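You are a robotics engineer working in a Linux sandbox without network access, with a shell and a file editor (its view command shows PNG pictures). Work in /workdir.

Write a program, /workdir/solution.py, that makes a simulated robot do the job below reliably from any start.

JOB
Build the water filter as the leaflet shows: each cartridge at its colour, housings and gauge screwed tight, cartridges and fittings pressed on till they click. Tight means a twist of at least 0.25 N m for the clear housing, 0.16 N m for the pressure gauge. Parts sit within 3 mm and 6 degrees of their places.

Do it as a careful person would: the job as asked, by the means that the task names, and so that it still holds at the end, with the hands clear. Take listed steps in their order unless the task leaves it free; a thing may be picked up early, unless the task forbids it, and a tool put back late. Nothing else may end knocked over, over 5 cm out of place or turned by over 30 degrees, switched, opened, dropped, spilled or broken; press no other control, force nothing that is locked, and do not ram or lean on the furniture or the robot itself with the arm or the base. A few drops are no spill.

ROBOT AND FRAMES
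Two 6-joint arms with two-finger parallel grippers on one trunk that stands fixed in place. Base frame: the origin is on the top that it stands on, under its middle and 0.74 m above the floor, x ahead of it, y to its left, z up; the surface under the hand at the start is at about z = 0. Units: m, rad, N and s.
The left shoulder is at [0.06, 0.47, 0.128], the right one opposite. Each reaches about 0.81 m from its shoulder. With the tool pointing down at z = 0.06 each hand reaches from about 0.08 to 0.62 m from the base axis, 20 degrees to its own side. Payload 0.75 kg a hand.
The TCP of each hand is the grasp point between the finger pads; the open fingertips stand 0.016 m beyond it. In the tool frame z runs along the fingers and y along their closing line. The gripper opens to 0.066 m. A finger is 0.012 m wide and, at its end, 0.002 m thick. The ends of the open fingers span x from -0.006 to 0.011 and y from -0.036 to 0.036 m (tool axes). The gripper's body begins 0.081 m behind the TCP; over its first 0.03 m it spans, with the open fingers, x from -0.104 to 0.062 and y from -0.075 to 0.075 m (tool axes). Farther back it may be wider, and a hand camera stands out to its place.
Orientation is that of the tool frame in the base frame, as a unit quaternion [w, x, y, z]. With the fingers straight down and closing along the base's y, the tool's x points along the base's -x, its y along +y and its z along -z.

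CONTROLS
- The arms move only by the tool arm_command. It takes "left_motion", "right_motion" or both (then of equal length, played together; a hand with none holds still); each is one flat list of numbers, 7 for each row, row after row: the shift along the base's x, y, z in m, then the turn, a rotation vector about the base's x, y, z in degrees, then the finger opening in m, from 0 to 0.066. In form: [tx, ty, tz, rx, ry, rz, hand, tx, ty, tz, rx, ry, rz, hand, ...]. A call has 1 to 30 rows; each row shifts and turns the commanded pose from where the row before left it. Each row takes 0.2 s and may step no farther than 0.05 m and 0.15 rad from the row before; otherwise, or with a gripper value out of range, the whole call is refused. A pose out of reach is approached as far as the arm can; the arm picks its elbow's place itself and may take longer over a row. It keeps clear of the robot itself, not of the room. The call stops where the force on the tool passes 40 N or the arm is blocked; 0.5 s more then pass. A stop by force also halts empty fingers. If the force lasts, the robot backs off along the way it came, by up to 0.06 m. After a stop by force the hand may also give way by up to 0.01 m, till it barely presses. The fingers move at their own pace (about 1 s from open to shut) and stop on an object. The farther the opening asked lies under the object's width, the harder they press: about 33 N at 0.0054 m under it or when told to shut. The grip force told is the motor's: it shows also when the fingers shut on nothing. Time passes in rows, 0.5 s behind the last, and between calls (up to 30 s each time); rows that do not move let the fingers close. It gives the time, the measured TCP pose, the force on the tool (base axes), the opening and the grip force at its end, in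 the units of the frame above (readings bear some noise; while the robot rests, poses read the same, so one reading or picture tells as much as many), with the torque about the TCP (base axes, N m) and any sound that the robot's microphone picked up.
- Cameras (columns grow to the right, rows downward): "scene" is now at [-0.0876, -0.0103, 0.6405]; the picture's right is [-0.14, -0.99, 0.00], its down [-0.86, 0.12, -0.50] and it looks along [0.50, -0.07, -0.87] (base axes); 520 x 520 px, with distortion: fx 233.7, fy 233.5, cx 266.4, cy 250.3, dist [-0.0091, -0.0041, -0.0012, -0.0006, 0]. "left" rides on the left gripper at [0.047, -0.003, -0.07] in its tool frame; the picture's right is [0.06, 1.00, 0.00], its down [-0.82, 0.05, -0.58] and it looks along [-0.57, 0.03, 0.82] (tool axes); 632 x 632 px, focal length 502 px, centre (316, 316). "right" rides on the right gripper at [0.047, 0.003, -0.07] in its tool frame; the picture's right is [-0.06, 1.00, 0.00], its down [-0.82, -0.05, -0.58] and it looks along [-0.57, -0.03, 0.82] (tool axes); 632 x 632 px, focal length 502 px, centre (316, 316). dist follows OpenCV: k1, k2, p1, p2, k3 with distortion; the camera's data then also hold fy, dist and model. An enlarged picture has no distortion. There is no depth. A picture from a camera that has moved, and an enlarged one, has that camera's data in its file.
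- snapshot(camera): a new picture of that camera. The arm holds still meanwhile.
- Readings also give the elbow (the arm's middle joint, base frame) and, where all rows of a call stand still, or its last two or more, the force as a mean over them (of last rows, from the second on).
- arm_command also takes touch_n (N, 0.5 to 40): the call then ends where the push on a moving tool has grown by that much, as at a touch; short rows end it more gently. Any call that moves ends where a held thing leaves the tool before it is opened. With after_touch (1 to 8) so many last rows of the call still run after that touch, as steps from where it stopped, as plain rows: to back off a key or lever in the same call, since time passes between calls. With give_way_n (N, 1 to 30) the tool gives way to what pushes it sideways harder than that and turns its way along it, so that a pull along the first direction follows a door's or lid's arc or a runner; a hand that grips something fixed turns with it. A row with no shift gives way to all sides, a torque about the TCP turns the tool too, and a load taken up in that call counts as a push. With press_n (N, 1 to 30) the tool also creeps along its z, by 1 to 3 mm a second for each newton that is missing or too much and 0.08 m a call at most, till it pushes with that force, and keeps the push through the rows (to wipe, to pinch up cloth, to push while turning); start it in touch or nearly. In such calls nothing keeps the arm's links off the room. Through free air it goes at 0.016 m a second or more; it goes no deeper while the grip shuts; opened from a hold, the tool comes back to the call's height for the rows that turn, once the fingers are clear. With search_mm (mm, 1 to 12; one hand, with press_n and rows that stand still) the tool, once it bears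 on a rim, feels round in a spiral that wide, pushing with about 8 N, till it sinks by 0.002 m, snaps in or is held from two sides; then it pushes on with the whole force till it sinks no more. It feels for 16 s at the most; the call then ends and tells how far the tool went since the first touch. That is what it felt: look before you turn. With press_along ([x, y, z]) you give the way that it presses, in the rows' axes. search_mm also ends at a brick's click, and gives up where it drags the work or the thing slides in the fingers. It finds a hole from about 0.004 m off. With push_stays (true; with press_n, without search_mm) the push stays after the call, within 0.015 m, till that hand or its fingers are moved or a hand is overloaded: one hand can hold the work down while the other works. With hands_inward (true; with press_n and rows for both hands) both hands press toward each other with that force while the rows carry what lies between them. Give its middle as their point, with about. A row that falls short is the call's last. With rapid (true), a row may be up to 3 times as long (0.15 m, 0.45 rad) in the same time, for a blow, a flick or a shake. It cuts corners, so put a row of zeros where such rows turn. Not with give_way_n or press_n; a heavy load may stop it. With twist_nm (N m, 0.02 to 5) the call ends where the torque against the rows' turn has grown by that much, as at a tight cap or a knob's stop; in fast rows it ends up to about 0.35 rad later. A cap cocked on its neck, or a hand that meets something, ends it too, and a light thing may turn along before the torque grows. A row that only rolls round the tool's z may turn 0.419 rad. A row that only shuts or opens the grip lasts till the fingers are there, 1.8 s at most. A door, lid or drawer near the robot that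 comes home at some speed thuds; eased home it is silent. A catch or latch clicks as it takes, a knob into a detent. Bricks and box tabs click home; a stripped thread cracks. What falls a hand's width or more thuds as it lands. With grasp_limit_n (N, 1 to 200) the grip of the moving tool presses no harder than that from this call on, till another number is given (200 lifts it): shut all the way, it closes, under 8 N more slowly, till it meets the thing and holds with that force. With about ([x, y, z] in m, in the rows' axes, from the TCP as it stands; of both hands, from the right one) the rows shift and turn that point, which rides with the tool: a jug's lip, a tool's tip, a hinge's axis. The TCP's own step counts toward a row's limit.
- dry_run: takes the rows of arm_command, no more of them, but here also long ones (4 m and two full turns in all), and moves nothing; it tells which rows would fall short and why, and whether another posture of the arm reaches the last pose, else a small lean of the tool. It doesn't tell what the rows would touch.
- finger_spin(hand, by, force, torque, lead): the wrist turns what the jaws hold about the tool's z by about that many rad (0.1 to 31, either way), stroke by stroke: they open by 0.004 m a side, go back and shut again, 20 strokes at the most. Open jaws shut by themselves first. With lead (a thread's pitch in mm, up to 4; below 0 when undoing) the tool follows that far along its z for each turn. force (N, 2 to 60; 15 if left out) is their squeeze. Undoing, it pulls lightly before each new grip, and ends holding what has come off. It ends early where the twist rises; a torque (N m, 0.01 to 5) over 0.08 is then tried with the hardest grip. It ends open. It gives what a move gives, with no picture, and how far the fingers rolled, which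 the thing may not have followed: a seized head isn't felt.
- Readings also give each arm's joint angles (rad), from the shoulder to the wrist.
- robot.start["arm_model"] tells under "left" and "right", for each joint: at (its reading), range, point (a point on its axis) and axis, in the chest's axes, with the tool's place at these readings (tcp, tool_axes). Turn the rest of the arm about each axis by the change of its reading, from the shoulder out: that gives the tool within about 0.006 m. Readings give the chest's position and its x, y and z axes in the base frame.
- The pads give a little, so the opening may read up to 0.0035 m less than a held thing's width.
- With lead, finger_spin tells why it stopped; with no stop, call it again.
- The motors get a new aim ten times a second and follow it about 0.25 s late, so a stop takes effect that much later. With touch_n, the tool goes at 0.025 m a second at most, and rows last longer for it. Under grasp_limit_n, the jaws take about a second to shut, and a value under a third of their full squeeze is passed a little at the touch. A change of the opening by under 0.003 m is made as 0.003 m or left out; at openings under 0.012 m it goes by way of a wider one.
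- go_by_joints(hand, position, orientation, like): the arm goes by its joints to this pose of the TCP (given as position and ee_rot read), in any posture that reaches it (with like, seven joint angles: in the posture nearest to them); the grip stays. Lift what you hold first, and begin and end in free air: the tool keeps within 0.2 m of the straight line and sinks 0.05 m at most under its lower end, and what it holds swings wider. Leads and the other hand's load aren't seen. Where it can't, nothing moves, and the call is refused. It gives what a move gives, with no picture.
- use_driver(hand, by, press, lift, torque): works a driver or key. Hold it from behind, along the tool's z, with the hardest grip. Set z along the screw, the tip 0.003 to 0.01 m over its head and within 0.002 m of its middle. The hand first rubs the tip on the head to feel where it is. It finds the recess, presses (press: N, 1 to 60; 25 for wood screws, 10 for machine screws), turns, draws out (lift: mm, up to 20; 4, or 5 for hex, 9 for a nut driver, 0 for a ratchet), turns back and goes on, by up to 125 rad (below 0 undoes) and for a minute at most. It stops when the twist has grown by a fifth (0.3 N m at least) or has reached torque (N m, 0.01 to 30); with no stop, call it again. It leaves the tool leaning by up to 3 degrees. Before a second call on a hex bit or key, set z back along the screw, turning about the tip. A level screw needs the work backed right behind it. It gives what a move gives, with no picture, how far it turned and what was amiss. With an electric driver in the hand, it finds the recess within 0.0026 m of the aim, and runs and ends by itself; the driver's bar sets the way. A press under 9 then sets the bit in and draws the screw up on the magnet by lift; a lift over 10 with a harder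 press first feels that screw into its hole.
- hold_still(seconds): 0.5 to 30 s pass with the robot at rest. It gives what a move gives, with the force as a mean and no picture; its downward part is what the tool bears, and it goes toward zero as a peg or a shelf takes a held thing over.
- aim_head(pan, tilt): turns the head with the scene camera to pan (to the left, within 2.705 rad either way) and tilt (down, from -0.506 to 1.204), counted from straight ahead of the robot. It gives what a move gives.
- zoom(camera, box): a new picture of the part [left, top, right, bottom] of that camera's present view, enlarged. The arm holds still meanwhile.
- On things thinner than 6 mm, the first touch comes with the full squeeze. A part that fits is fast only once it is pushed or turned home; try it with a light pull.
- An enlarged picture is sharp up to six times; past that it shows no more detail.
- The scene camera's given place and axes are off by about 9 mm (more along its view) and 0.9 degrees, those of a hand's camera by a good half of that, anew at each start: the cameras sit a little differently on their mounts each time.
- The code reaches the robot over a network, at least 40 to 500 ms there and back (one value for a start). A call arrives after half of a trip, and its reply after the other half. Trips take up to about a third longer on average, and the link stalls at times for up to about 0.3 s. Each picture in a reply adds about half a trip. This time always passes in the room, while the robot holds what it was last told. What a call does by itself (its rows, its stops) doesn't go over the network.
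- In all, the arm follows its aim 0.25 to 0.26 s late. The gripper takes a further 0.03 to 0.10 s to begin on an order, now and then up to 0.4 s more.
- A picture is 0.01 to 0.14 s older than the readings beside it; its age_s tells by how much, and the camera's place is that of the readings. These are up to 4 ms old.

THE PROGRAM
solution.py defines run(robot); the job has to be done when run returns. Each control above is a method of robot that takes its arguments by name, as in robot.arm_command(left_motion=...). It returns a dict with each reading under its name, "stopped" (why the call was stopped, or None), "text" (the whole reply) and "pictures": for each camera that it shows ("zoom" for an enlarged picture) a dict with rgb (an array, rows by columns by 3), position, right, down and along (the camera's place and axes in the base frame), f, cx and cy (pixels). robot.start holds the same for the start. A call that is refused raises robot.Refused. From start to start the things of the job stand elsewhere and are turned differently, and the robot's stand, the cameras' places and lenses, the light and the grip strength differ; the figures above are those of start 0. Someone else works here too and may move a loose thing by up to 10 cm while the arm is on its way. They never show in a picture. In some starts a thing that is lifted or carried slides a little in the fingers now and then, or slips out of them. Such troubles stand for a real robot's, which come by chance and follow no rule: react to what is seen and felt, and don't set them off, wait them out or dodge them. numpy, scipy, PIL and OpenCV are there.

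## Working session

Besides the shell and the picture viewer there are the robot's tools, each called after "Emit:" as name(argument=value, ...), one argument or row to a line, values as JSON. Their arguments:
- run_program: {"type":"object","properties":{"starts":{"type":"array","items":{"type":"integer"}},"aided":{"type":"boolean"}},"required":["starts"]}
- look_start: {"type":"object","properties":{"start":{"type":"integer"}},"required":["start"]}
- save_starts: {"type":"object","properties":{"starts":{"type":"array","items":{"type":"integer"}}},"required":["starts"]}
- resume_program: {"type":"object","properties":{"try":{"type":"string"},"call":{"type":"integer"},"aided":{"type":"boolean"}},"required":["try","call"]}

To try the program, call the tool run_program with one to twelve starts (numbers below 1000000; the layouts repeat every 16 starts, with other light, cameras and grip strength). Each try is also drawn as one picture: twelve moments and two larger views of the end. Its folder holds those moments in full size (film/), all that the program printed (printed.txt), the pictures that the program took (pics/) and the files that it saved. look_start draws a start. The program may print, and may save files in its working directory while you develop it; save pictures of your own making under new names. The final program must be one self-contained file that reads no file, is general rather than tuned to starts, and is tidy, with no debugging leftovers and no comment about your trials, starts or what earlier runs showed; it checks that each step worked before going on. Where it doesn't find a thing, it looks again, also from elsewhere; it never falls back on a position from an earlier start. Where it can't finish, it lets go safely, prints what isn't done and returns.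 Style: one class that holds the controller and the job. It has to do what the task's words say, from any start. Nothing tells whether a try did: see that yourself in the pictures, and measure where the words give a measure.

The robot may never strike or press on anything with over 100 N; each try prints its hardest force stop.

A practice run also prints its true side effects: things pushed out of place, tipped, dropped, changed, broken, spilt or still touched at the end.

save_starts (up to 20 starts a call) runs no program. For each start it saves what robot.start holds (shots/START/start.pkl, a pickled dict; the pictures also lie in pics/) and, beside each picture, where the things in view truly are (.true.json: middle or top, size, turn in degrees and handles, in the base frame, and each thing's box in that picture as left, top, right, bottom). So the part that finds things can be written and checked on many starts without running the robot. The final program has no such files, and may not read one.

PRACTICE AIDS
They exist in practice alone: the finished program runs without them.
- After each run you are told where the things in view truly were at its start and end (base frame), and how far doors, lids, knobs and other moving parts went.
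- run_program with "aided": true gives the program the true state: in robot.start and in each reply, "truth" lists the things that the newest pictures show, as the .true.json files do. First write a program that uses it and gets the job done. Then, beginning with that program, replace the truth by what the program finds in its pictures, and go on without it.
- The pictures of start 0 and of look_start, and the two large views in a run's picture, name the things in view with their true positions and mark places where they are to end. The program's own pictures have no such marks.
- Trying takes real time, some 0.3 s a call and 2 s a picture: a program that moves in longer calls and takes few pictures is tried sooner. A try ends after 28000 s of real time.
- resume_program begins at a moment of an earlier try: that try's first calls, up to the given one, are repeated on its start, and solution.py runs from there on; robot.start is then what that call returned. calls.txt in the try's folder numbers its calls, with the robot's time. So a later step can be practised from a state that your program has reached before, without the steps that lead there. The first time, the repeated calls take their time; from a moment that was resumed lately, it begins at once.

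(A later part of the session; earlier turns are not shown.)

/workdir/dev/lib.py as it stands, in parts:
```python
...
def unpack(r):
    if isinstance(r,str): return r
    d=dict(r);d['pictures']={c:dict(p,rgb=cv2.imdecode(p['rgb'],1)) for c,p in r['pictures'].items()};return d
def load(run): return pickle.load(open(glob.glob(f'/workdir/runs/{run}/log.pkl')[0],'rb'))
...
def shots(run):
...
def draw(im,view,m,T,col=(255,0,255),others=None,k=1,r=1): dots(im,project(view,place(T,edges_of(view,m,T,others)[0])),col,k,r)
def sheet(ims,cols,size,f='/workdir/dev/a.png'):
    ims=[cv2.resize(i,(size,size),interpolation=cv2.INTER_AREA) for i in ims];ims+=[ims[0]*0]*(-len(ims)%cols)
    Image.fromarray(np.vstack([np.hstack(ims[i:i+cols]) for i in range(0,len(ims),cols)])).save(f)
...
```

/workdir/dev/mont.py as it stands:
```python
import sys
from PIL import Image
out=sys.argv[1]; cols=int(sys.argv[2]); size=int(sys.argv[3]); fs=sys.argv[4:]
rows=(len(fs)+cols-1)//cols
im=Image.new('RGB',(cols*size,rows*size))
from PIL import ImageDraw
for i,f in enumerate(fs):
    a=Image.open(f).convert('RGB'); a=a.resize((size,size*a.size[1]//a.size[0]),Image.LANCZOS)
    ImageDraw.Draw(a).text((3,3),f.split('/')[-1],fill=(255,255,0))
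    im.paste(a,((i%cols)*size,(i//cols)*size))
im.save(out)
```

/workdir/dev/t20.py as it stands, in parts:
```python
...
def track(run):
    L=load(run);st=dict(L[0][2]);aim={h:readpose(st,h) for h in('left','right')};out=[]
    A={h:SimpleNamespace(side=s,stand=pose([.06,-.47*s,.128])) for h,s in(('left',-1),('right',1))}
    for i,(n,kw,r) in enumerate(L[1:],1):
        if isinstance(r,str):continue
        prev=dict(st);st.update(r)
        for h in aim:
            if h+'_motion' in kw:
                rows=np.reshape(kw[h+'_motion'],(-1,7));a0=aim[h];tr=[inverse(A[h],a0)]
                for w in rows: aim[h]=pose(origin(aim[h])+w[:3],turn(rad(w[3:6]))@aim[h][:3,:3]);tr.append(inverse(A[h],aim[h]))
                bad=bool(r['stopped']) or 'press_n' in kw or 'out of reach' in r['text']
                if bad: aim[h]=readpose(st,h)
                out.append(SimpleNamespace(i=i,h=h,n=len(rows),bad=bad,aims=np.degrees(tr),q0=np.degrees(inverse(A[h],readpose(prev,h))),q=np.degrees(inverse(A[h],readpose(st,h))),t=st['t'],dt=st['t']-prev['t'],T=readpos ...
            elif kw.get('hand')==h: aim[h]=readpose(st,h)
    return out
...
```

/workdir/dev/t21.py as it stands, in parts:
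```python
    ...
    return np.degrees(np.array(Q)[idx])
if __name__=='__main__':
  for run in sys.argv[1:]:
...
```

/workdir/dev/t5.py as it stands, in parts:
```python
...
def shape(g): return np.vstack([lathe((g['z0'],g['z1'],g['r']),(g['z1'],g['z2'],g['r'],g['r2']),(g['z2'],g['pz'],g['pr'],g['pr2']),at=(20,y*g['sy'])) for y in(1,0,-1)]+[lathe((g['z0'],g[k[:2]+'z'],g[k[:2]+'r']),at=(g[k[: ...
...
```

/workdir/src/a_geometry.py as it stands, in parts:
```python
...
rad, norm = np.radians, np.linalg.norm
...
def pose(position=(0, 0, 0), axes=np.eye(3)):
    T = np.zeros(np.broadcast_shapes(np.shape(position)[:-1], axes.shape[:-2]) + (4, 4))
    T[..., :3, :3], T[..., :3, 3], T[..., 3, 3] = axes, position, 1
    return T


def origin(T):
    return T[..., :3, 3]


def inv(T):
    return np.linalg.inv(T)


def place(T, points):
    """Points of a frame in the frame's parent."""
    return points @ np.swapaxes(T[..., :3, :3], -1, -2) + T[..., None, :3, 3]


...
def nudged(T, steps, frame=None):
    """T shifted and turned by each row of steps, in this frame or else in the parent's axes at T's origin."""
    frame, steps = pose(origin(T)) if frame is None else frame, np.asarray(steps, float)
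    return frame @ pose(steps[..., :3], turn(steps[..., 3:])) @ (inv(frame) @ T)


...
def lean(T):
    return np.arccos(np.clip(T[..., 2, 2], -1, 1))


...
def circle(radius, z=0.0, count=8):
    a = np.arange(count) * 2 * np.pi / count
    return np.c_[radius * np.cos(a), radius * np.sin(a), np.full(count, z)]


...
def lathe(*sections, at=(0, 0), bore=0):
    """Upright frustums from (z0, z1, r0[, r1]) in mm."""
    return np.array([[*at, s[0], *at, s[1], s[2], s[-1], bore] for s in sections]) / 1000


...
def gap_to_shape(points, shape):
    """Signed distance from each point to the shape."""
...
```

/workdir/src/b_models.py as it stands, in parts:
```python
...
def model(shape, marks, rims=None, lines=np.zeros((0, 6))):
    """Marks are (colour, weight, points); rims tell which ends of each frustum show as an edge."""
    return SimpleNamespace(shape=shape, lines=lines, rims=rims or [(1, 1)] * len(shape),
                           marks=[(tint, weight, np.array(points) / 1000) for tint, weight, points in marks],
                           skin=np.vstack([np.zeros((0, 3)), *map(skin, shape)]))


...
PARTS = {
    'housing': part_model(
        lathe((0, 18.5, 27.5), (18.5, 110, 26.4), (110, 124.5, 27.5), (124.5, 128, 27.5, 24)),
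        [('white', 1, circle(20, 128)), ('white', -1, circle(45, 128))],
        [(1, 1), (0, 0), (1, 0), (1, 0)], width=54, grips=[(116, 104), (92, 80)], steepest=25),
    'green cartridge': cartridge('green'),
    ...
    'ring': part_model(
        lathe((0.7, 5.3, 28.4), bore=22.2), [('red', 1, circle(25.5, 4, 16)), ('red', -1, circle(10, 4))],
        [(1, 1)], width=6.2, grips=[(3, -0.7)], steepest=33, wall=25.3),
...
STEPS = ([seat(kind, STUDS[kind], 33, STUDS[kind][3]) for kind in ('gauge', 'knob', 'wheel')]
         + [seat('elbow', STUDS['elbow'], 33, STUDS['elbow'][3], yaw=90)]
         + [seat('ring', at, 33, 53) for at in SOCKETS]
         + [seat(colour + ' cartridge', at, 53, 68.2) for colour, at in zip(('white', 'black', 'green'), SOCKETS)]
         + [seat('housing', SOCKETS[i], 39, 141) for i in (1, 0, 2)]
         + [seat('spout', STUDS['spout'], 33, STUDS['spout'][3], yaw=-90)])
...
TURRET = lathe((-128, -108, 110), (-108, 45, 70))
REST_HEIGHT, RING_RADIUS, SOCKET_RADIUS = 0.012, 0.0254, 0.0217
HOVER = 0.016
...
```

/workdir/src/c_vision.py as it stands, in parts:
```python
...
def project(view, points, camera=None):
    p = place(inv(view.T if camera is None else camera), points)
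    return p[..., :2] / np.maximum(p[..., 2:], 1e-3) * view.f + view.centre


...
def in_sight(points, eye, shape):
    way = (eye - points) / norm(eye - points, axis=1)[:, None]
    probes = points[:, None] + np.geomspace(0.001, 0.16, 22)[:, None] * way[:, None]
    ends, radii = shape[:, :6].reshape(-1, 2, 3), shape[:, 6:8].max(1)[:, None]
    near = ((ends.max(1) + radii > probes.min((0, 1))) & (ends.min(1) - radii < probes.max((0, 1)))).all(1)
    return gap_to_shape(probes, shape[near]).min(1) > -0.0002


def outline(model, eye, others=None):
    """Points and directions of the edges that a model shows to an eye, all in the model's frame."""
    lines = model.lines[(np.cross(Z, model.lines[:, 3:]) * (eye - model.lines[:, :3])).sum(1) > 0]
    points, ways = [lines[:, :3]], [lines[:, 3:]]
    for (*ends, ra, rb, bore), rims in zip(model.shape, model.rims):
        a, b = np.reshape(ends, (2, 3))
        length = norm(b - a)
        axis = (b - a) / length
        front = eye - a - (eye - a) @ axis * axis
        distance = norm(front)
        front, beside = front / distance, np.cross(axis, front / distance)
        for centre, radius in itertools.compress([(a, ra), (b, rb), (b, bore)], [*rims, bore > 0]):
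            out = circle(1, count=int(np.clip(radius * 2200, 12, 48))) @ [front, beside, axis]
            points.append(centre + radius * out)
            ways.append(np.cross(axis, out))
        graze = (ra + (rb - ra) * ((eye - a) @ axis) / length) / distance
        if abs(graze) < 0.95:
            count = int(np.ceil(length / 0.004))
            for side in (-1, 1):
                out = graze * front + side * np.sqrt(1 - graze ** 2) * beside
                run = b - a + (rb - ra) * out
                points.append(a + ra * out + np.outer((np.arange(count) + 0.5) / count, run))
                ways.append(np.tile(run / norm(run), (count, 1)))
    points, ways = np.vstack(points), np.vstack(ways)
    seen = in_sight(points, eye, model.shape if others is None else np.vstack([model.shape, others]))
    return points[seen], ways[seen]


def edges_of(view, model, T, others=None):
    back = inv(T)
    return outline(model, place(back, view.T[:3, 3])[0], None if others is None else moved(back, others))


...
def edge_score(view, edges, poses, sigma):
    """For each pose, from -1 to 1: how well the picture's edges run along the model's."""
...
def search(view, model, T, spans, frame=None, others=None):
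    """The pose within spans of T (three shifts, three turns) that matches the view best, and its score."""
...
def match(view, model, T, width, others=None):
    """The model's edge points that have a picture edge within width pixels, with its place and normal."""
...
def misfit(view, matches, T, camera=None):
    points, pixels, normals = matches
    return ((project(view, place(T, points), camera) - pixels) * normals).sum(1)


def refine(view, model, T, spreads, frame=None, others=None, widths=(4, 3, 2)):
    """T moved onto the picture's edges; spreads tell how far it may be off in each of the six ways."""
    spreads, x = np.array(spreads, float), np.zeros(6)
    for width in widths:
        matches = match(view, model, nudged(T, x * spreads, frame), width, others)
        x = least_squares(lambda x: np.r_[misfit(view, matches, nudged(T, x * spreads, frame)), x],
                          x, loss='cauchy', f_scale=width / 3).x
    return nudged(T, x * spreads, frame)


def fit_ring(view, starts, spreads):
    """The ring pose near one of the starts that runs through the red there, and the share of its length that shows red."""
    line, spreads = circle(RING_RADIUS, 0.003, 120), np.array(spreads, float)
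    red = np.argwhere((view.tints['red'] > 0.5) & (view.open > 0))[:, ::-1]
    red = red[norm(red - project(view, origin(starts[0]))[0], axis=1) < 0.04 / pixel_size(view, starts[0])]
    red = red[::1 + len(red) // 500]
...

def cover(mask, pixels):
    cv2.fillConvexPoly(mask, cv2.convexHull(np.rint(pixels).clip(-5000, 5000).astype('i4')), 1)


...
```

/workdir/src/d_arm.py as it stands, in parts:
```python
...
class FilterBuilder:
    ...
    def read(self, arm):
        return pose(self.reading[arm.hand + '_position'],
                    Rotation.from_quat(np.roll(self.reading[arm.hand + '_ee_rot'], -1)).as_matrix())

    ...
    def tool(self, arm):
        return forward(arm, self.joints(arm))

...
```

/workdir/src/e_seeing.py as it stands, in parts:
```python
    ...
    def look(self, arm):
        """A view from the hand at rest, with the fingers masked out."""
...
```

View /workdir/dev/a.png

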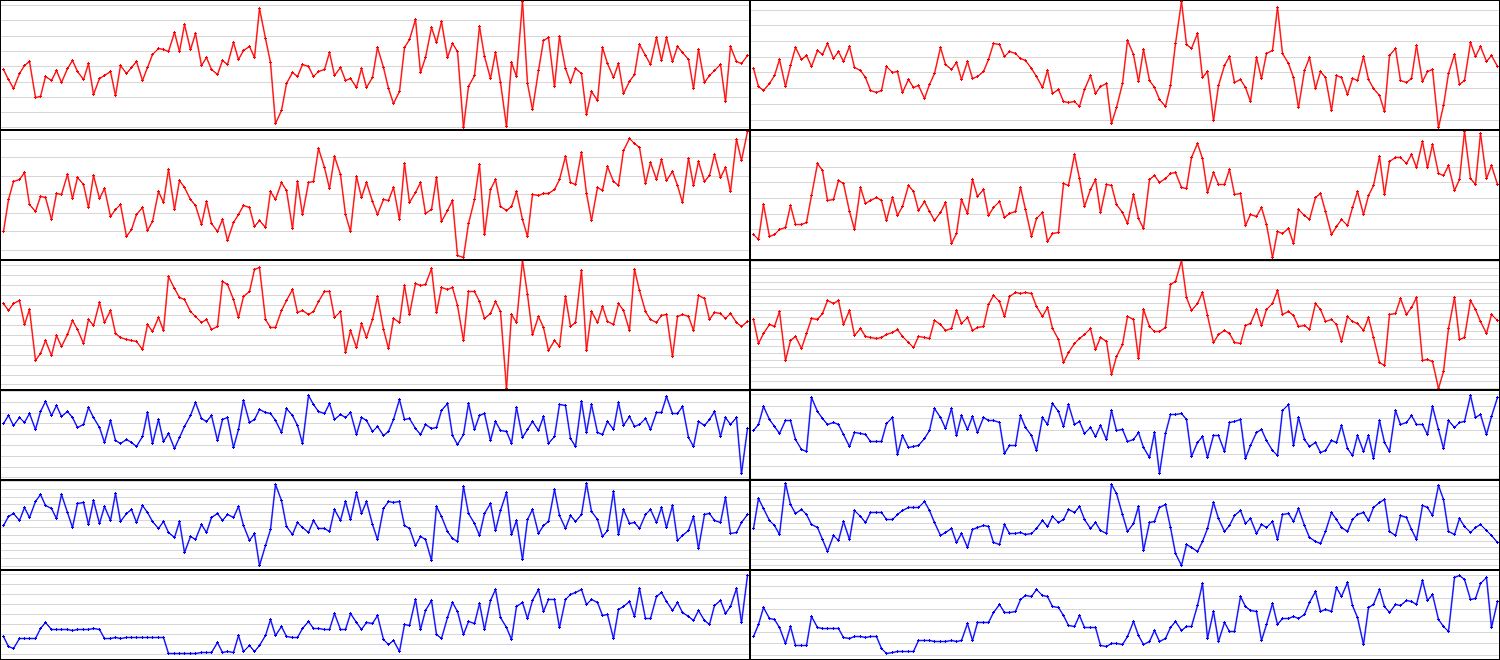

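```bash
cd /workdir/dev; python - <<'E'
from t20 import *
O=[o for o in track('019_start2') if o.h=='right'][2:]
f=lambda v:' '.join('%5.2f'%x for x in v)
for a,b in zip(O[2:44],O[3:45]): print(b.i,'%.1f'%b.dt,f((b.raw-a.raw)[[0,1,3,4,5,6]]),'|',f(b.q-a.q),'|',f(1e3*(origin(b.T)-origin(a.T))))
E
```

```text
7 1.0  0.11  0.17  0.00  0.06  0.00  0.11 |  0.07  0.13 -0.01  0.19  0.05 -0.02 | -1.00  0.70 -1.00
8 0.8  0.06  0.23  0.11  0.00  0.17  0.06 |  0.14  0.26  0.08  0.05  0.12  0.14 | -1.30  0.50 -2.60
9 0.9  0.00  0.11  0.00  0.11  0.11  0.00 | -0.04  0.03  0.07  0.19  0.07 -0.04 | -0.50 -0.20 -0.60
10 0.8  0.11  0.00  0.69  0.23 -0.23  0.00 |  0.14 -0.04  0.79 -0.05 -0.25  0.12 | -1.80 -0.90 -3.90
11 0.9  0.11  0.06  0.00  0.17  0.23  0.11 |  0.07  0.17 -0.07  0.27  0.28 -0.01 | -1.60  0.40 -1.00
12 0.9  0.11  0.11  0.00  0.11  0.11  0.11 |  0.06  0.15 -0.09  0.19  0.11 -0.00 | -0.90  0.70 -0.70
13 0.9  0.00  0.00  0.34  0.00 -0.11  0.00 |  0.08  0.01  0.38 -0.03 -0.14  0.13 | -0.90 -0.30 -2.10
14 0.8  0.17  0.11  0.00  0.17  0.11  0.17 |  0.15  0.07 -0.05  0.19  0.14  0.16 | -1.70  0.80 -0.30
15 0.9  0.11  0.17  0.06  0.00  0.29  0.11 |  0.14  0.25 -0.02 -0.00  0.39  0.14 | -1.50 -0.20 -1.90
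16 0.9  0.11  0.11  0.00  0.23  0.00  0.11 |  0.15  0.01  0.12  0.15 -0.08  0.14 | -1.50  0.80 -0.70
17 0.8  0.06  0.00  0.00  0.00  0.00  0.11 |  0.04  0.01  0.11  0.04 -0.01  0.04 | -0.60  0.00 -0.60
18 0.9  0.23  0.23  0.00  0.11  0.40  0.17 |  0.21  0.25 -0.04  0.00  0.40  0.22 | -2.00  0.10 -1.80
19 0.8  0.00  0.00  0.40  0.06 -0.11  0.00 |  0.06  0.04  0.32  0.13 -0.05  0.06 | -1.30 -0.20 -2.00
20 0.9  0.00  0.00  0.11  0.23  0.00  0.00 | -0.04 -0.01  0.04  0.26 -0.01 -0.04 | -0.50  0.20 -0.10
21 0.8  0.29  0.06  0.11  0.00  0.29  0.29 |  0.25  0.10  0.15  0.01  0.35  0.25 | -2.60 -0.30 -1.60
22 0.9  0.00  0.00  0.00  0.11  0.00  0.11 |  0.07 -0.02  0.06  0.00 -0.04  0.06 | -0.50  0.20 -0.10
23 0.9  0.23  0.29  0.11  0.00  0.23  0.11 |  0.19  0.27  0.03 -0.03  0.20  0.28 | -1.50  0.30 -2.30
24 0.8  0.00  0.00  0.06  0.06  0.00  0.00 | -0.08 -0.02  0.17  0.30 -0.03 -0.08 | -0.60 -0.20 -0.70
25 0.9  0.17  0.23  0.23  0.00  0.29  0.17 |  0.20  0.19  0.17 -0.09  0.29  0.20 | -1.90 -0.50 -2.40
26 0.8  0.00  0.00  0.00  0.00 -0.29  0.00 |  0.03 -0.06  0.13 -0.03 -0.43  0.01 |  0.40  0.90 -0.20
27 0.9 -0.11  0.00  0.00  0.00  0.06 -0.06 | -0.13  0.02 -0.01  0.04  0.10 -0.12 |  0.60 -0.70 -0.10
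28 0.9  0.00  0.00  0.00 -0.17  0.00  0.00 | -0.04  0.08 -0.11 -0.11  0.08 -0.04 |  0.70 -0.20 -0.10
29 0.8 -0.06  0.00  0.00  0.00 -0.17 -0.11 | -0.03 -0.09  0.09 -0.14 -0.31 -0.05 |  1.00  0.20  0.20
30 0.9 -0.11  0.00 -0.11  0.00  0.00 -0.11 | -0.12  0.03 -0.09 -0.00  0.06 -0.12 |  0.90 -0.40  0.20
31 1.0 -0.29  0.00 -0.29  0.00  0.00 -0.11 | -0.27  0.02 -0.38  0.12  0.07 -0.25 |  2.10  0.00  1.80
32 0.8  0.00  0.00  0.00 -0.23 -0.29 -0.06 |  0.05  0.00 -0.06 -0.39 -0.28  0.04 |  1.40  0.50  0.20
33 0.9  0.00  0.00 -0.23  0.00  0.00  0.00 | -0.10 -0.02 -0.21  0.12 -0.06 -0.09 |  0.80  0.60  1.30
34 0.8 -0.11  0.00 -0.06 -0.29 -0.23  0.00 | -0.05  0.06 -0.09 -0.30 -0.09 -0.06 |  1.60 -0.20 -0.10
35 1.0  0.00 -0.11 -0.52  0.00  0.29  0.00 | -0.02 -0.13 -0.44 -0.03  0.20  0.16 |  0.60  0.40  3.30
36 0.9 -0.23  0.00 -0.11 -0.17 -0.29 -0.23 | -0.17  0.09 -0.14 -0.24 -0.21 -0.18 |  2.60 -0.10  0.00
37 0.8  0.00  0.00  0.00  0.00 -0.11  0.00 | -0.05  0.03 -0.07 -0.00  0.04 -0.05 |  0.40 -0.10  0.10
38 0.9 -0.17  0.00  0.00  0.00 -0.29 -0.17 | -0.16 -0.12  0.10 -0.00 -0.58 -0.18 |  2.00  0.60  0.50
39 0.9 -0.23  0.00  0.00  0.00  0.00 -0.23 | -0.18 -0.02  0.03  0.00 -0.00 -0.18 |  1.20 -0.90  0.00
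40 0.8 -0.06  0.00  0.00 -0.11 -0.29 -0.11 | -0.17  0.08 -0.18  0.02 -0.15 -0.17 |  1.80  0.30  0.30
41 1.0 -0.23 -0.11 -0.11 -0.11  0.00 -0.06 | -0.10 -0.09  0.08 -0.25 -0.00 -0.10 |  1.20 -1.20  0.30
42 0.8  0.00  0.00  0.00 -0.17 -0.29 -0.11 | -0.01 -0.03 -0.11 -0.13 -0.18 -0.02 |  1.00  0.50  0.80
43 0.9 -0.17 -0.06 -0.06  0.00  0.11 -0.23 | -0.20 -0.03 -0.11 -0.04  0.04 -0.20 |  1.60 -0.80  0.80
44 0.9  0.00  0.00 -0.23 -0.40  0.00  0.00 | -0.02 -0.07 -0.18 -0.34  0.02 -0.12 |  1.40 -0.40  1.50
45 0.8 -0.11  0.00 -0.69  0.00  0.40 -0.17 | -0.14 -0.05 -0.60  0.09  0.25 -0.03 |  1.30  0.40  3.60
46 1.0 -0.23  0.00 -0.23  0.00  0.00 -0.11 | -0.18 -0.05 -0.15 -0.08 -0.01 -0.18 |  1.70 -0.60  1.20
47 0.9  0.00 -0.11  0.00 -0.34 -0.34  0.00 |  0.08  0.03 -0.16 -0.38 -0.21  0.07 |  1.30  0.70  0.60
48 0.9 -0.06  0.00  0.00  0.00 -0.06 -0.17 | -0.15 -0.10  0.07  0.08 -0.11 -0.30 |  0.80 -0.50  0.50
```

```bash
cd /workdir; python dev/mont.py dev/a.png 5 300 $(ls runs/011_start4/pics/*.png | sed -n '6,25p'); ls runs/012_start4/pics/*.png | wc -l; ls runs/013_start4/pics/*.png | wc -l
```

```text
16
17
```

View /workdir/dev/a.png

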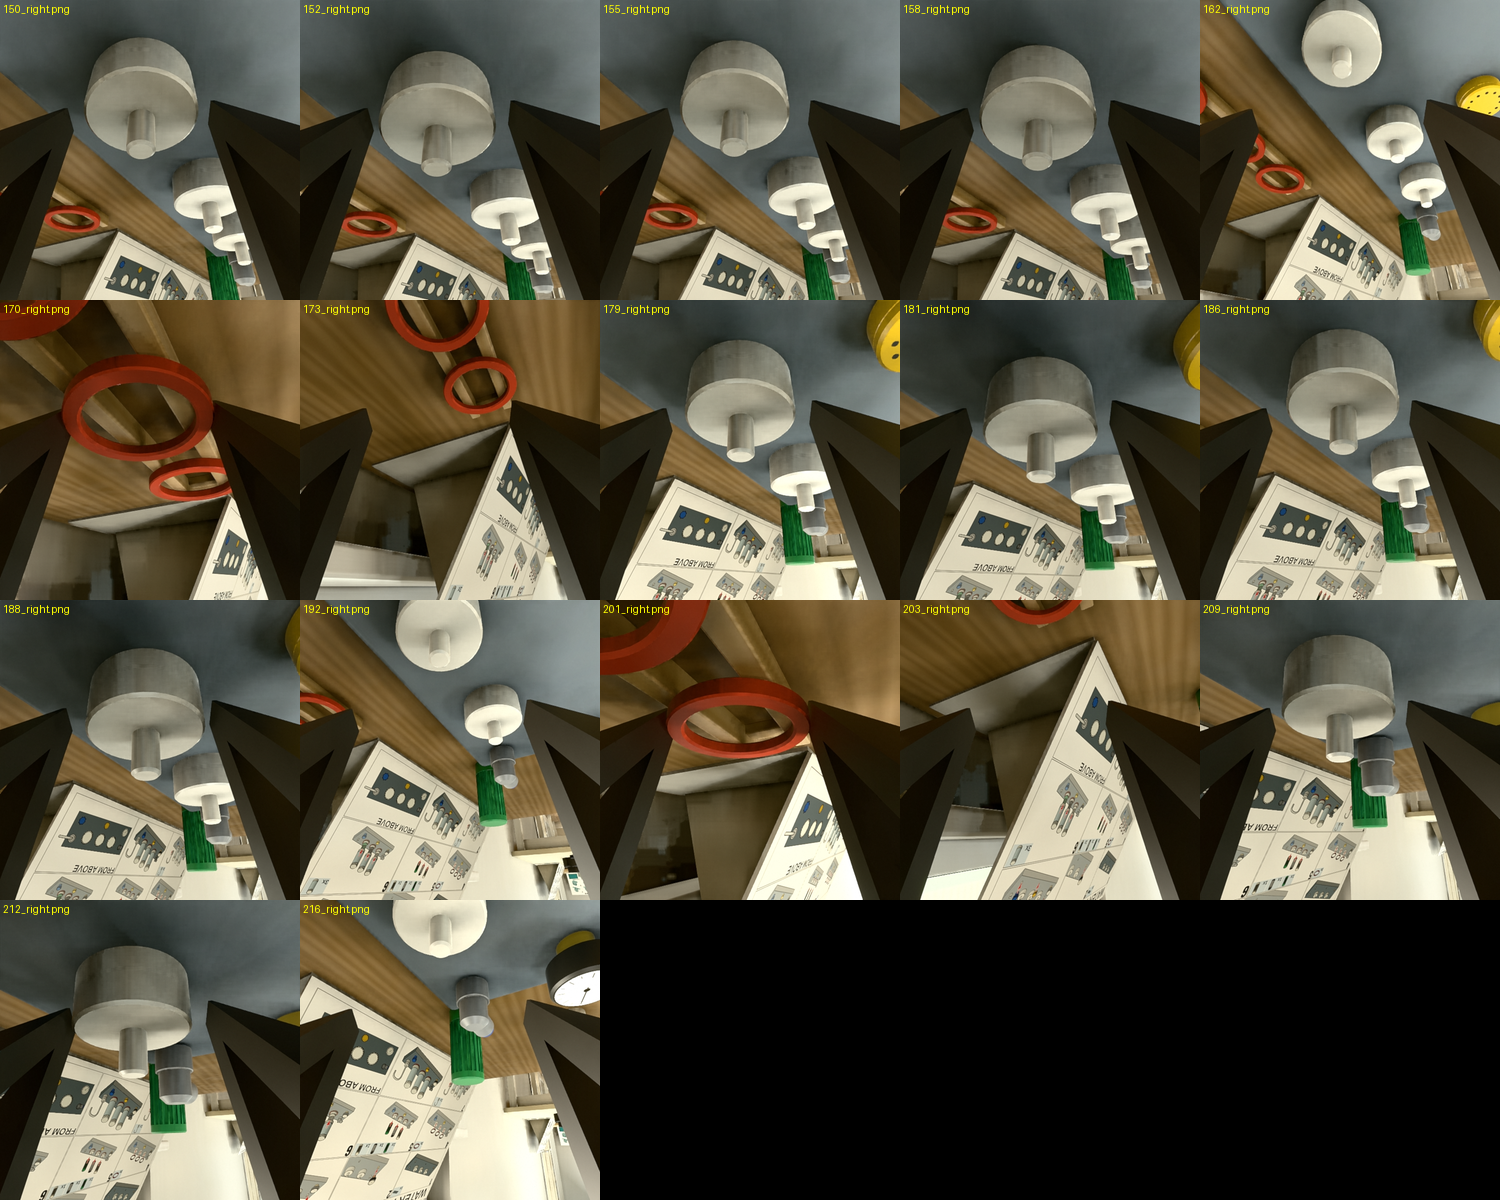

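```bash
cd /workdir; python - <<'E'
import re
s=open('src/c_vision.py').read()
s=s.replace("itertools.compress([(a, ra), (b, rb), (b, bore)], [*rims, bore > 0])","itertools.compress([(a, ra), (b, rb), (a, bore), (b, bore)], [*rims, bore, bore])")
a=s.index("def refine(");b=s.index("def cover(")
s=s[:a]+'''def refine(view, model, T, spreads, frame=None, others=None, widths=(4, 3, 2)):
    """T moved onto the picture's edges; spreads tell how far it may be off in each of the six ways."""
    spreads, x = np.array(spreads, float), np.zeros(6)
    for width in widths:
        points, pixels, normals = match(view, model, nudged(T, x * spreads, frame), width, others)
        for _ in range(4):
            poses = nudged(T, (x + 0.01 * np.eye(7, 6)) * spreads, frame)
            errors = ((project(view, place(poses, points)) - pixels) * normals).sum(-1)
            slopes = (errors[:6] - errors[6]) / 0.01
            weighted = slopes / (1 + (3 * errors[6] / width) ** 2) / (1 + len(points) / 30) * (3 / width) ** 2
            x -= np.linalg.solve(weighted @ slopes.T + np.eye(6), weighted @ errors[6] + x)
    return nudged(T, x * spreads, frame)


'''+s[b:]
open('src/c_vision.py','w').write(s)
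s=open('src/b_models.py').read()
s=s.replace("lathe((0.7, 5.3, 28.4), bore=22.2)","lathe((0, 6, 28.5), bore=22.25)")
open('src/b_models.py','w').write(s)
E
cat > dev/t24.py <<'E'
from lib import *
def builder(run,i):
    St=pickle.load(open(f'/workdir/runs/{run}/states.pkl','rb'));k=max(k for k in St if k<i)
    b=FilterBuilder.__new__(FilterBuilder);d=pickle.loads(St[k])
    d['parts']=[SimpleNamespace(**dict(p,model=PARTS[p['kind']],seat=None if p['seat'] is None else STEPS[p['seat']])) for p in d['parts']]
    b.__dict__.update(d);return b
def handview(b,s):
    b.reading=s.st;arm=b.arms[s.h=='right'];b.wait=lambda *a,**k:None;b.call=lambda *a,**k:{'pictures':{s.h:s.pic}}
    return arm,b.look(arm)
def frameB(b): return pose([min((.265,.315,.365),key=lambda x:abs(x-b.base[0,3])),min((0,-.05),key=lambda y:abs(y-b.base[1,3])),0])
if __name__=='__main__':
  ims=[];m=PARTS['ring']
  for run in('018_start2','018_start4','018_start7'):
    for s in shots(run):
        if s.h=='scene' or not .004<s.st[s.h+'_grip_width']<.0068: continue
        R=[t for t in s.truth if 'ring' in t['name'] and 'rest' not in t['name'] and t['centre'][2]>.06]
        if not R: continue
        b=builder(run,s.i);arm,v=handview(b,s);tool=b.tool(arm)
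        c=place(b.base@inv(frameB(b)),np.array(R[0]['centre']))[0];side=np.sign(place(inv(tool),c)[0,1])
        T0=pose(place(tool,np.array([0,side*.0254,.012]))[0]-.003*Z)
        fr=pose(place(tool,np.array([0,0,.012]))[0],tool[:3,:3])
        t=time.time();T,q=search(v,m,T0,[.004,.001,.005,.0,.12,.0],fr)
        T=refine(v,m,T,[.002,.001,.002,.03,.05,0.03],fr,widths=(8,5,3,2))
        e=misfit(v,match(v,m,T,2),T);H=inv(tool)@T
        print(run,s.i,s.h,'%.2f'%q,'%.2f'%edge_score(v,edges_of(v,m,T),T,1),'n',len(e),'res %.2f'%np.median(abs(e)),'err',(1e3*(place(T,.003*Z)[0]-c)).round(1),'lean %.1f'%np.degrees(lean(T)),R[0]['tilt'],'hold',(1e3*place(H,.003*Z)[0]).round(1),np.degrees(H[:2,2]).round(1),'%.1fs'%(time.time()-t))
        im=s.pic['rgb'].copy();draw(im,v,m,T,(0,255,255));ims.append(im[:400,:400] if side<0 else im[:400,232:])
  sheet(ims[:9],3,450)
E
cd dev; python t24.py
```

```text
018_start2 214 left 0.72 0.75 n 56 res 0.60 err [-1.5 -2.2 -0.1] lean 4.3 1 hold [  3.4 -26.1  14.1] [-5.7  1.2] 0.3s
018_start2 285 right 0.87 0.87 n 60 res 0.39 err [ 2.1  0.1 -1.1] lean 1.8 0 hold [  2.7 -25.7  13.2] [2.1 0.9] 0.2s
018_start2 314 right 0.86 0.87 n 62 res 0.39 err [ 1.2  0.5 -1.1] lean 1.8 0 hold [  2.7 -25.8  13.5] [2.  0.6] 0.2s
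018_start2 342 left 0.84 0.89 n 60 res 0.27 err [-3.  -2.2 -1.4] lean 3.7 2 hold [  3.8 -26.1  13.3] [2.7 3. ] 0.2s
018_start4 294 right 0.81 0.76 n 53 res 0.67 err [ 2.8 -0.1 -0.9] lean 4.1 2 hold [  3.9 -26.2  13.5] [-4.6  0.4] 0.2s
018_start4 358 right 0.59 0.71 n 59 res 0.50 err [ 0.9 -0.5 -0.3] lean 4.2 1 hold [ 3.6 24.5 14.1] [-4.8 -0.2] 0.2s
018_start4 380 right 0.82 0.79 n 50 res 0.89 err [ 1.8 -0.8  0.8] lean 9.2 1 hold [  3.8 -25.9  12.2] [ 8.5 -0. ] 0.2s
018_start7 194 left 0.81 0.83 n 56 res 0.63 err [ 0.5  1.1 -0.2] lean 4.4 1 hold [  1.4 -23.2  12.9] [-4.7  1.3] 0.2s
018_start7 254 right 0.87 0.84 n 68 res 0.27 err [0.1 0.3 0.1] lean 2.7 0 hold [ 3.5 24.9 14. ] [ 2.3 -1.7] 0.2s
```

View /workdir/dev/a.png

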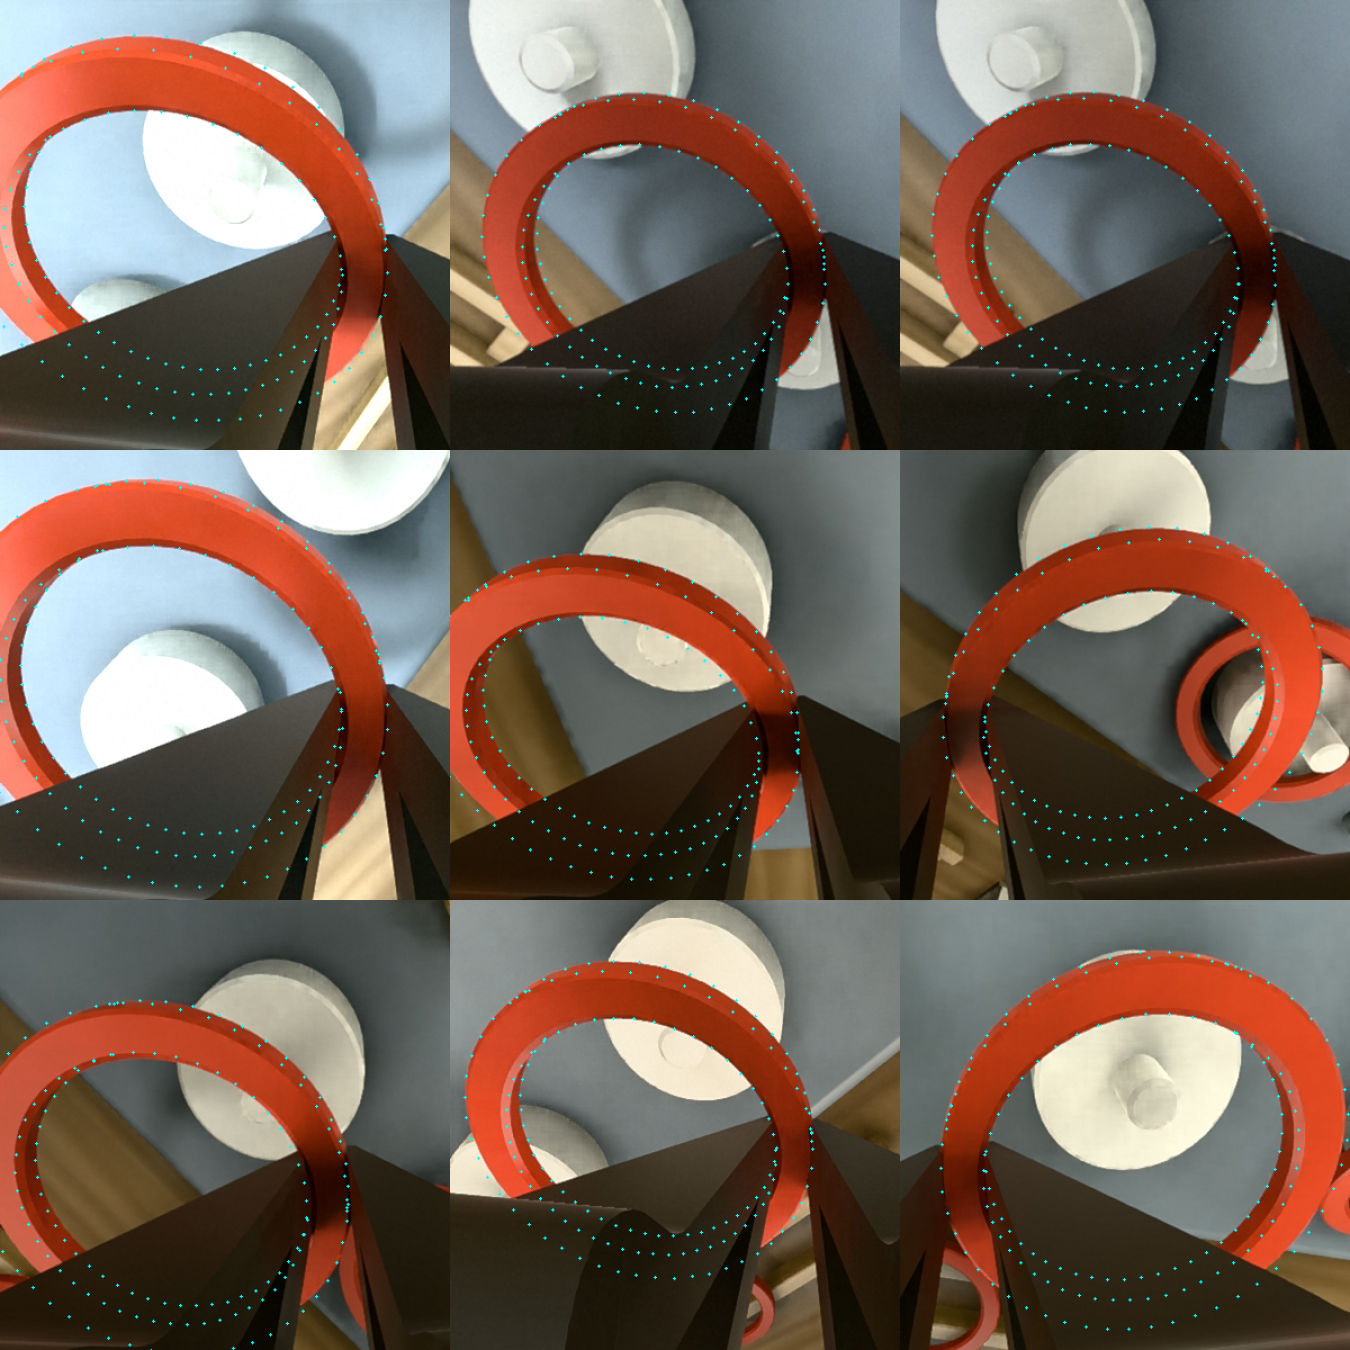

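```bash
cd /workdir/dev; python - <<'E'
from lib import *
S={s.i:s for s in shots('018_start2')};S4={s.i:s for s in shots('018_start4')}
a=Image.open(glob.glob('../runs/011_start4/pics/201_right.png')[0]).convert('RGB');b=Image.open(glob.glob('../runs/011_start4/pics/170_right.png')[0]).convert('RGB')
g=lambda x:np.clip((x/255.)**.6*255,0,255).astype('u1')
ims=[g(np.array(a)[100:440,130:470]),g(np.array(b)[50:390,120:460]),S[214].pic['rgb'][10:360,0:350],g(S4[294].pic['rgb'][60:400,0:340])]
ims=[cv2.resize(i,(680,680),interpolation=cv2.INTER_CUBIC) for i in ims]
sheet(ims,2,680)
E
```

```text
(no output)
```

View /workdir/dev/a.png

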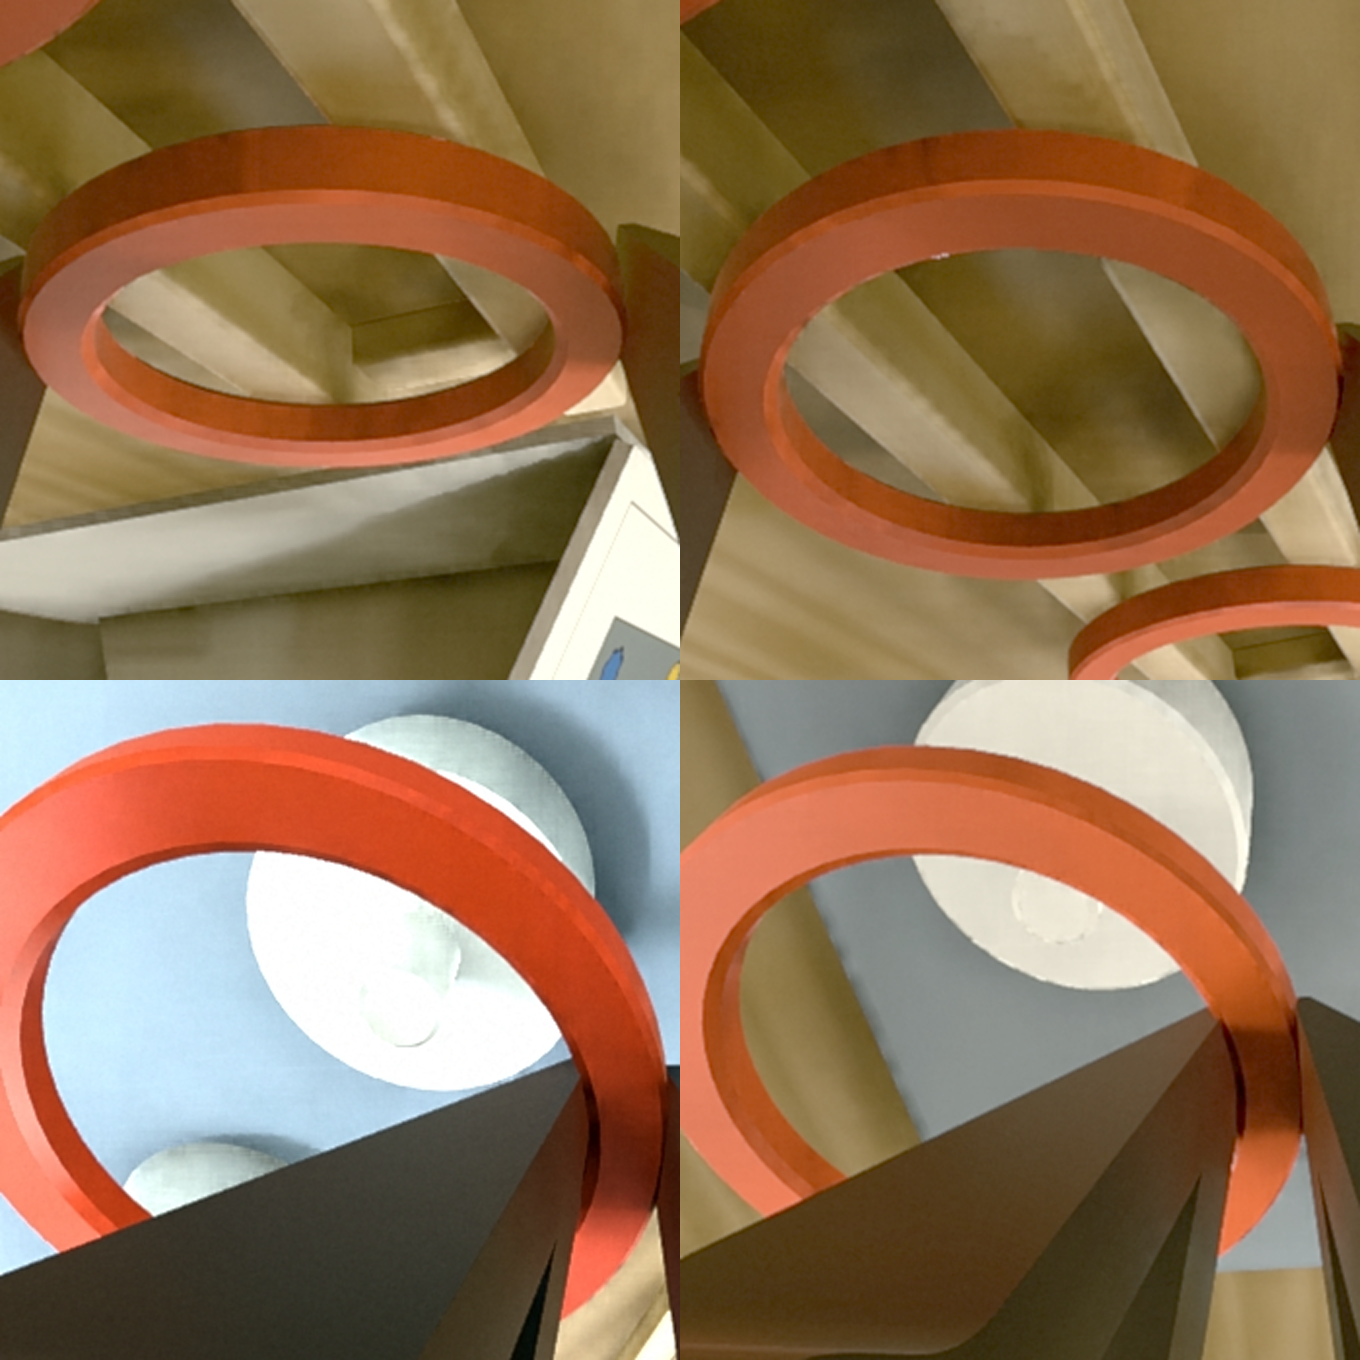

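```bash
cd /workdir; python - <<'E'
s=open('src/c_vision.py').read()
old=s[s.index("        for centre, radius in itertools.compress("):s.index("        graze = (ra")]
new='''        if bore:
            out = circle(1, count=64)
            section = np.array([(r + i * CHAMFER * side, z + (1 - i) * CHAMFER * up) for i in (0, 1)
                                for r, side in ((ra, -1), (bore, 1)) for z, up in ((0, 1), (length, -1))])
            corners = a + section[:, :1, None] * out + section[:, 1:, None] * Z
            aside = ((corners - eye) * np.cross(np.cross(Z, out), corners.mean(0) - eye)).sum(-1)
            points += [corners[k, np.arange(len(out))] for k in (aside.argmin(0), aside.argmax(0))]
            ways += [np.cross(Z, out)] * 2
            continue
        for centre, radius in itertools.compress([(a, ra), (b, rb)], rims):
            out = circle(1, count=int(np.clip(radius * 2200, 12, 48))) @ [front, beside, axis]
            points.append(centre + radius * out)
            ways.append(np.cross(axis, out))
'''
s=s.replace(old,new)
s=s.replace("    seen = in_sight(points, eye, model.shape if others is None else np.vstack([model.shape, others]))\n",
"    solids = model.shape[model.shape[:, 8] == 0]\n    seen = in_sight(points, eye, solids if others is None else np.vstack([solids, others]))\n")
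s=s.replace("return gap_to_shape(probes, shape[near]).min(1) > -0.0002","return gap_to_shape(probes, shape[near]).min(1) > -0.0002 if near.any() else np.ones(len(points), bool)")
open('src/c_vision.py','w').write(s)
s=open('src/b_models.py').read()
s=s.replace("REST_HEIGHT, RING_RADIUS, SOCKET_RADIUS = 0.012, 0.0254, 0.0217","REST_HEIGHT, CHAMFER = 0.012, 0.001")
open('src/b_models.py','w').write(s)
E
cat > dev/t25.py <<'E'
from t24 import *
import lib
m=PARTS['ring'];D=[]
for run in('018_start2','018_start4','018_start7'):
    for s in shots(run):
        if s.h=='scene' or s.i<170: continue
        b=builder(run,s.i);arm,v=handview(b,s);tool=b.tool(arm)
        for t in s.truth:
            if t['name']!='red seal ring' or t['tilt']>2: continue
            c=place(b.base@inv(frameB(b)),np.array(t['centre']))[0];px=project(v,c)[0]
            if norm(c-origin(v.T))>.17 or px.min()<60 or px.max()>570: continue
            held=c[2]>.06
            T,q=search(v,m,pose(c-.003*Z),[.005,.005,.003*held,0,0,0])
            if q<.6: continue
            T=refine(v,m,T,[.002,.002,.002,.03,.03,0],widths=(8,5,3,2));D.append((run,s,v,T,held,t['tilt'],tool,c))
print(len(D))
def ev(ro,ri,h,ch,show=False):
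    m.shape[0,6:9]=ro/1e3,ro/1e3,ri/1e3;m.shape[0,5]=h/1e3;lib.CHAMFER=ch/1e3;E=[];L=[]
    for run,s,v,T,held,tilt,tool,c in D:
        T=refine(v,m,T,[.002,.002,.003,.05,.05,0],widths=(4,2,2));e=misfit(v,match(v,m,T,2),T);E.append(np.mean(np.minimum(abs(e),1.5)));L.append(np.degrees(lean(T))-tilt)
        if show: H=inv(tool)@T;print(run,s.i,s.h,held,len(e),'res %.2f lean %.1f/%d'%(E[-1],np.degrees(lean(T)),tilt),(1e3*(place(T,.003*Z)[0]-c)).round(1),*([(1e3*place(H,.003*Z)[0]).round(1),np.degrees(H[:2,2]).round(1)] if held else []))
    return np.mean(E),np.mean(np.abs(L))
for ri in(22.0,22.25,22.5):
    for h,ch in((6,.8),(6,1),(6,1.2),(6,1.5)): print(ri,h,ch,np.round(ev(28.5,ri,h,ch),3))
ev(28.5,22.25,6,1,True)
E
cd dev; python t25.py
```

```text
22
22.0 6 0.8 [0.421 1.326]
22.0 6 1 [0.385 1.045]
22.0 6 1.2 [0.416 0.93 ]
22.0 6 1.5 [0.529 1.102]
22.25 6 0.8 [0.405 1.049]
22.25 6 1 [0.495 1.015]
22.25 6 1.2 [0.58  1.267]
22.25 6 1.5 [0.623 1.484]
22.5 6 0.8 [0.59  1.375]
22.5 6 1 [0.651 1.783]
22.5 6 1.2 [0.693 1.724]
22.5 6 1.5 [0.637 1.612]
018_start2 203 left False 97 res 0.66 lean 0.6/0 [-1.8 -4.8 -1.4]
018_start2 214 left True 55 res 0.43 lean 1.8/1 [-1.5 -2.1 -0.4] [  3.5 -26.   14.4] [-7.9 -0.2]
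018_start2 275 right False 91 res 0.60 lean 2.5/0 [ 1.  -0.1 -0. ]
018_start2 285 right True 61 res 0.35 lean 0.4/0 [1.6 0.  0.1] [  2.9 -25.4  12. ] [0.6 0.3]
018_start2 302 right False 95 res 0.62 lean 2.0/0 [ 0.6 -1.1 -0.1]
018_start2 314 right True 60 res 0.38 lean 1.2/0 [0.6 0.4 0.9] [  3.1 -25.3  11.4] [ 1.5 -0.6]
018_start2 328 left False 73 res 0.51 lean 1.5/0 [-1.7  1.8 -0.1]
018_start2 328 left False 48 res 0.24 lean 0.8/0 [-3.   3.6  1.9]
018_start2 331 left False 89 res 0.59 lean 1.0/0 [-1.7  1.6 -0.5]
018_start2 331 left False 79 res 0.34 lean 0.5/0 [-2.9  2.8  1.1]
018_start2 342 left True 55 res 0.42 lean 2.1/2 [-2.9 -2.1 -1.3] [  3.8 -26.   13.2] [1.7 0.9]
018_start4 282 right False 54 res 0.52 lean 1.3/0 [-1.4 -3.   2.3]
018_start4 282 right False 120 res 0.63 lean 2.0/0 [ 0.5 -1.7  0.4]
018_start4 294 right True 54 res 0.35 lean 1.4/2 [ 2.  -0.5 -0.9] [  4.3 -25.4  13.4] [-7.3  0.5]
018_start4 348 right False 118 res 0.74 lean 1.9/0 [ 0.4 -1.4 -0.1]
018_start4 358 right True 65 res 0.45 lean 1.4/1 [ 0.7 -0.9  0.1] [ 4.  24.4 13.6] [-7.6 -0. ]
018_start4 371 right False 96 res 0.55 lean 1.1/0 [1.6 0.5 0.1]
018_start4 380 right True 54 res 0.41 lean 1.5/1 [ 1.1 -0.3  0.3] [  3.7 -25.   12.6] [ 0.8 -0.7]
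018_start7 184 left False 92 res 0.62 lean 0.8/0 [0.6 3.8 0.6]
018_start7 194 left True 57 res 0.38 lean 1.8/1 [0.4 1.8 0.7] [  1.8 -22.8  11.9] [-7.2  0.2]
018_start7 244 right False 88 res 0.59 lean 1.4/0 [ 0.8 -1.3  1. ]
018_start7 254 right True 66 res 0.49 lean 0.3/0 [0.  0.  0.7] [ 3.7 24.7 13.4] [0.5 0.1]
```

```bash
cd /workdir/dev; sed -i '/^for ri in/,$d' t25.py; cat >> t25.py <<'E'
for ro,ri,h,ch in((28.5,22,6,1),(28.5,22,6,.8),(28.3,22,6,1),(28.7,22,6,1),(28.5,21.8,6,1),(28.5,22.1,6,.9),(28.5,22,5.6,.8),(28.5,22,6.4,1.2),(28.5,22.1,6,.7),(28.5,22.25,6,.5)): print(ro,ri,h,ch,np.round(ev(ro,ri,h,ch),3))
E
python t25.py
```

```text
22
28.5 22 6 1 [0.385 1.045]
28.5 22 6 0.8 [0.421 1.326]
28.3 22 6 1 [0.409 1.022]
28.7 22 6 1 [0.471 1.514]
28.5 21.8 6 1 [0.506 1.786]
28.5 22.1 6 0.9 [0.384 1.067]
28.5 22 5.6 0.8 [0.386 1.053]
28.5 22 6.4 1.2 [0.385 1.046]
28.5 22.1 6 0.7 [0.41  1.243]
28.5 22.25 6 0.5 [0.429 1.322]
```

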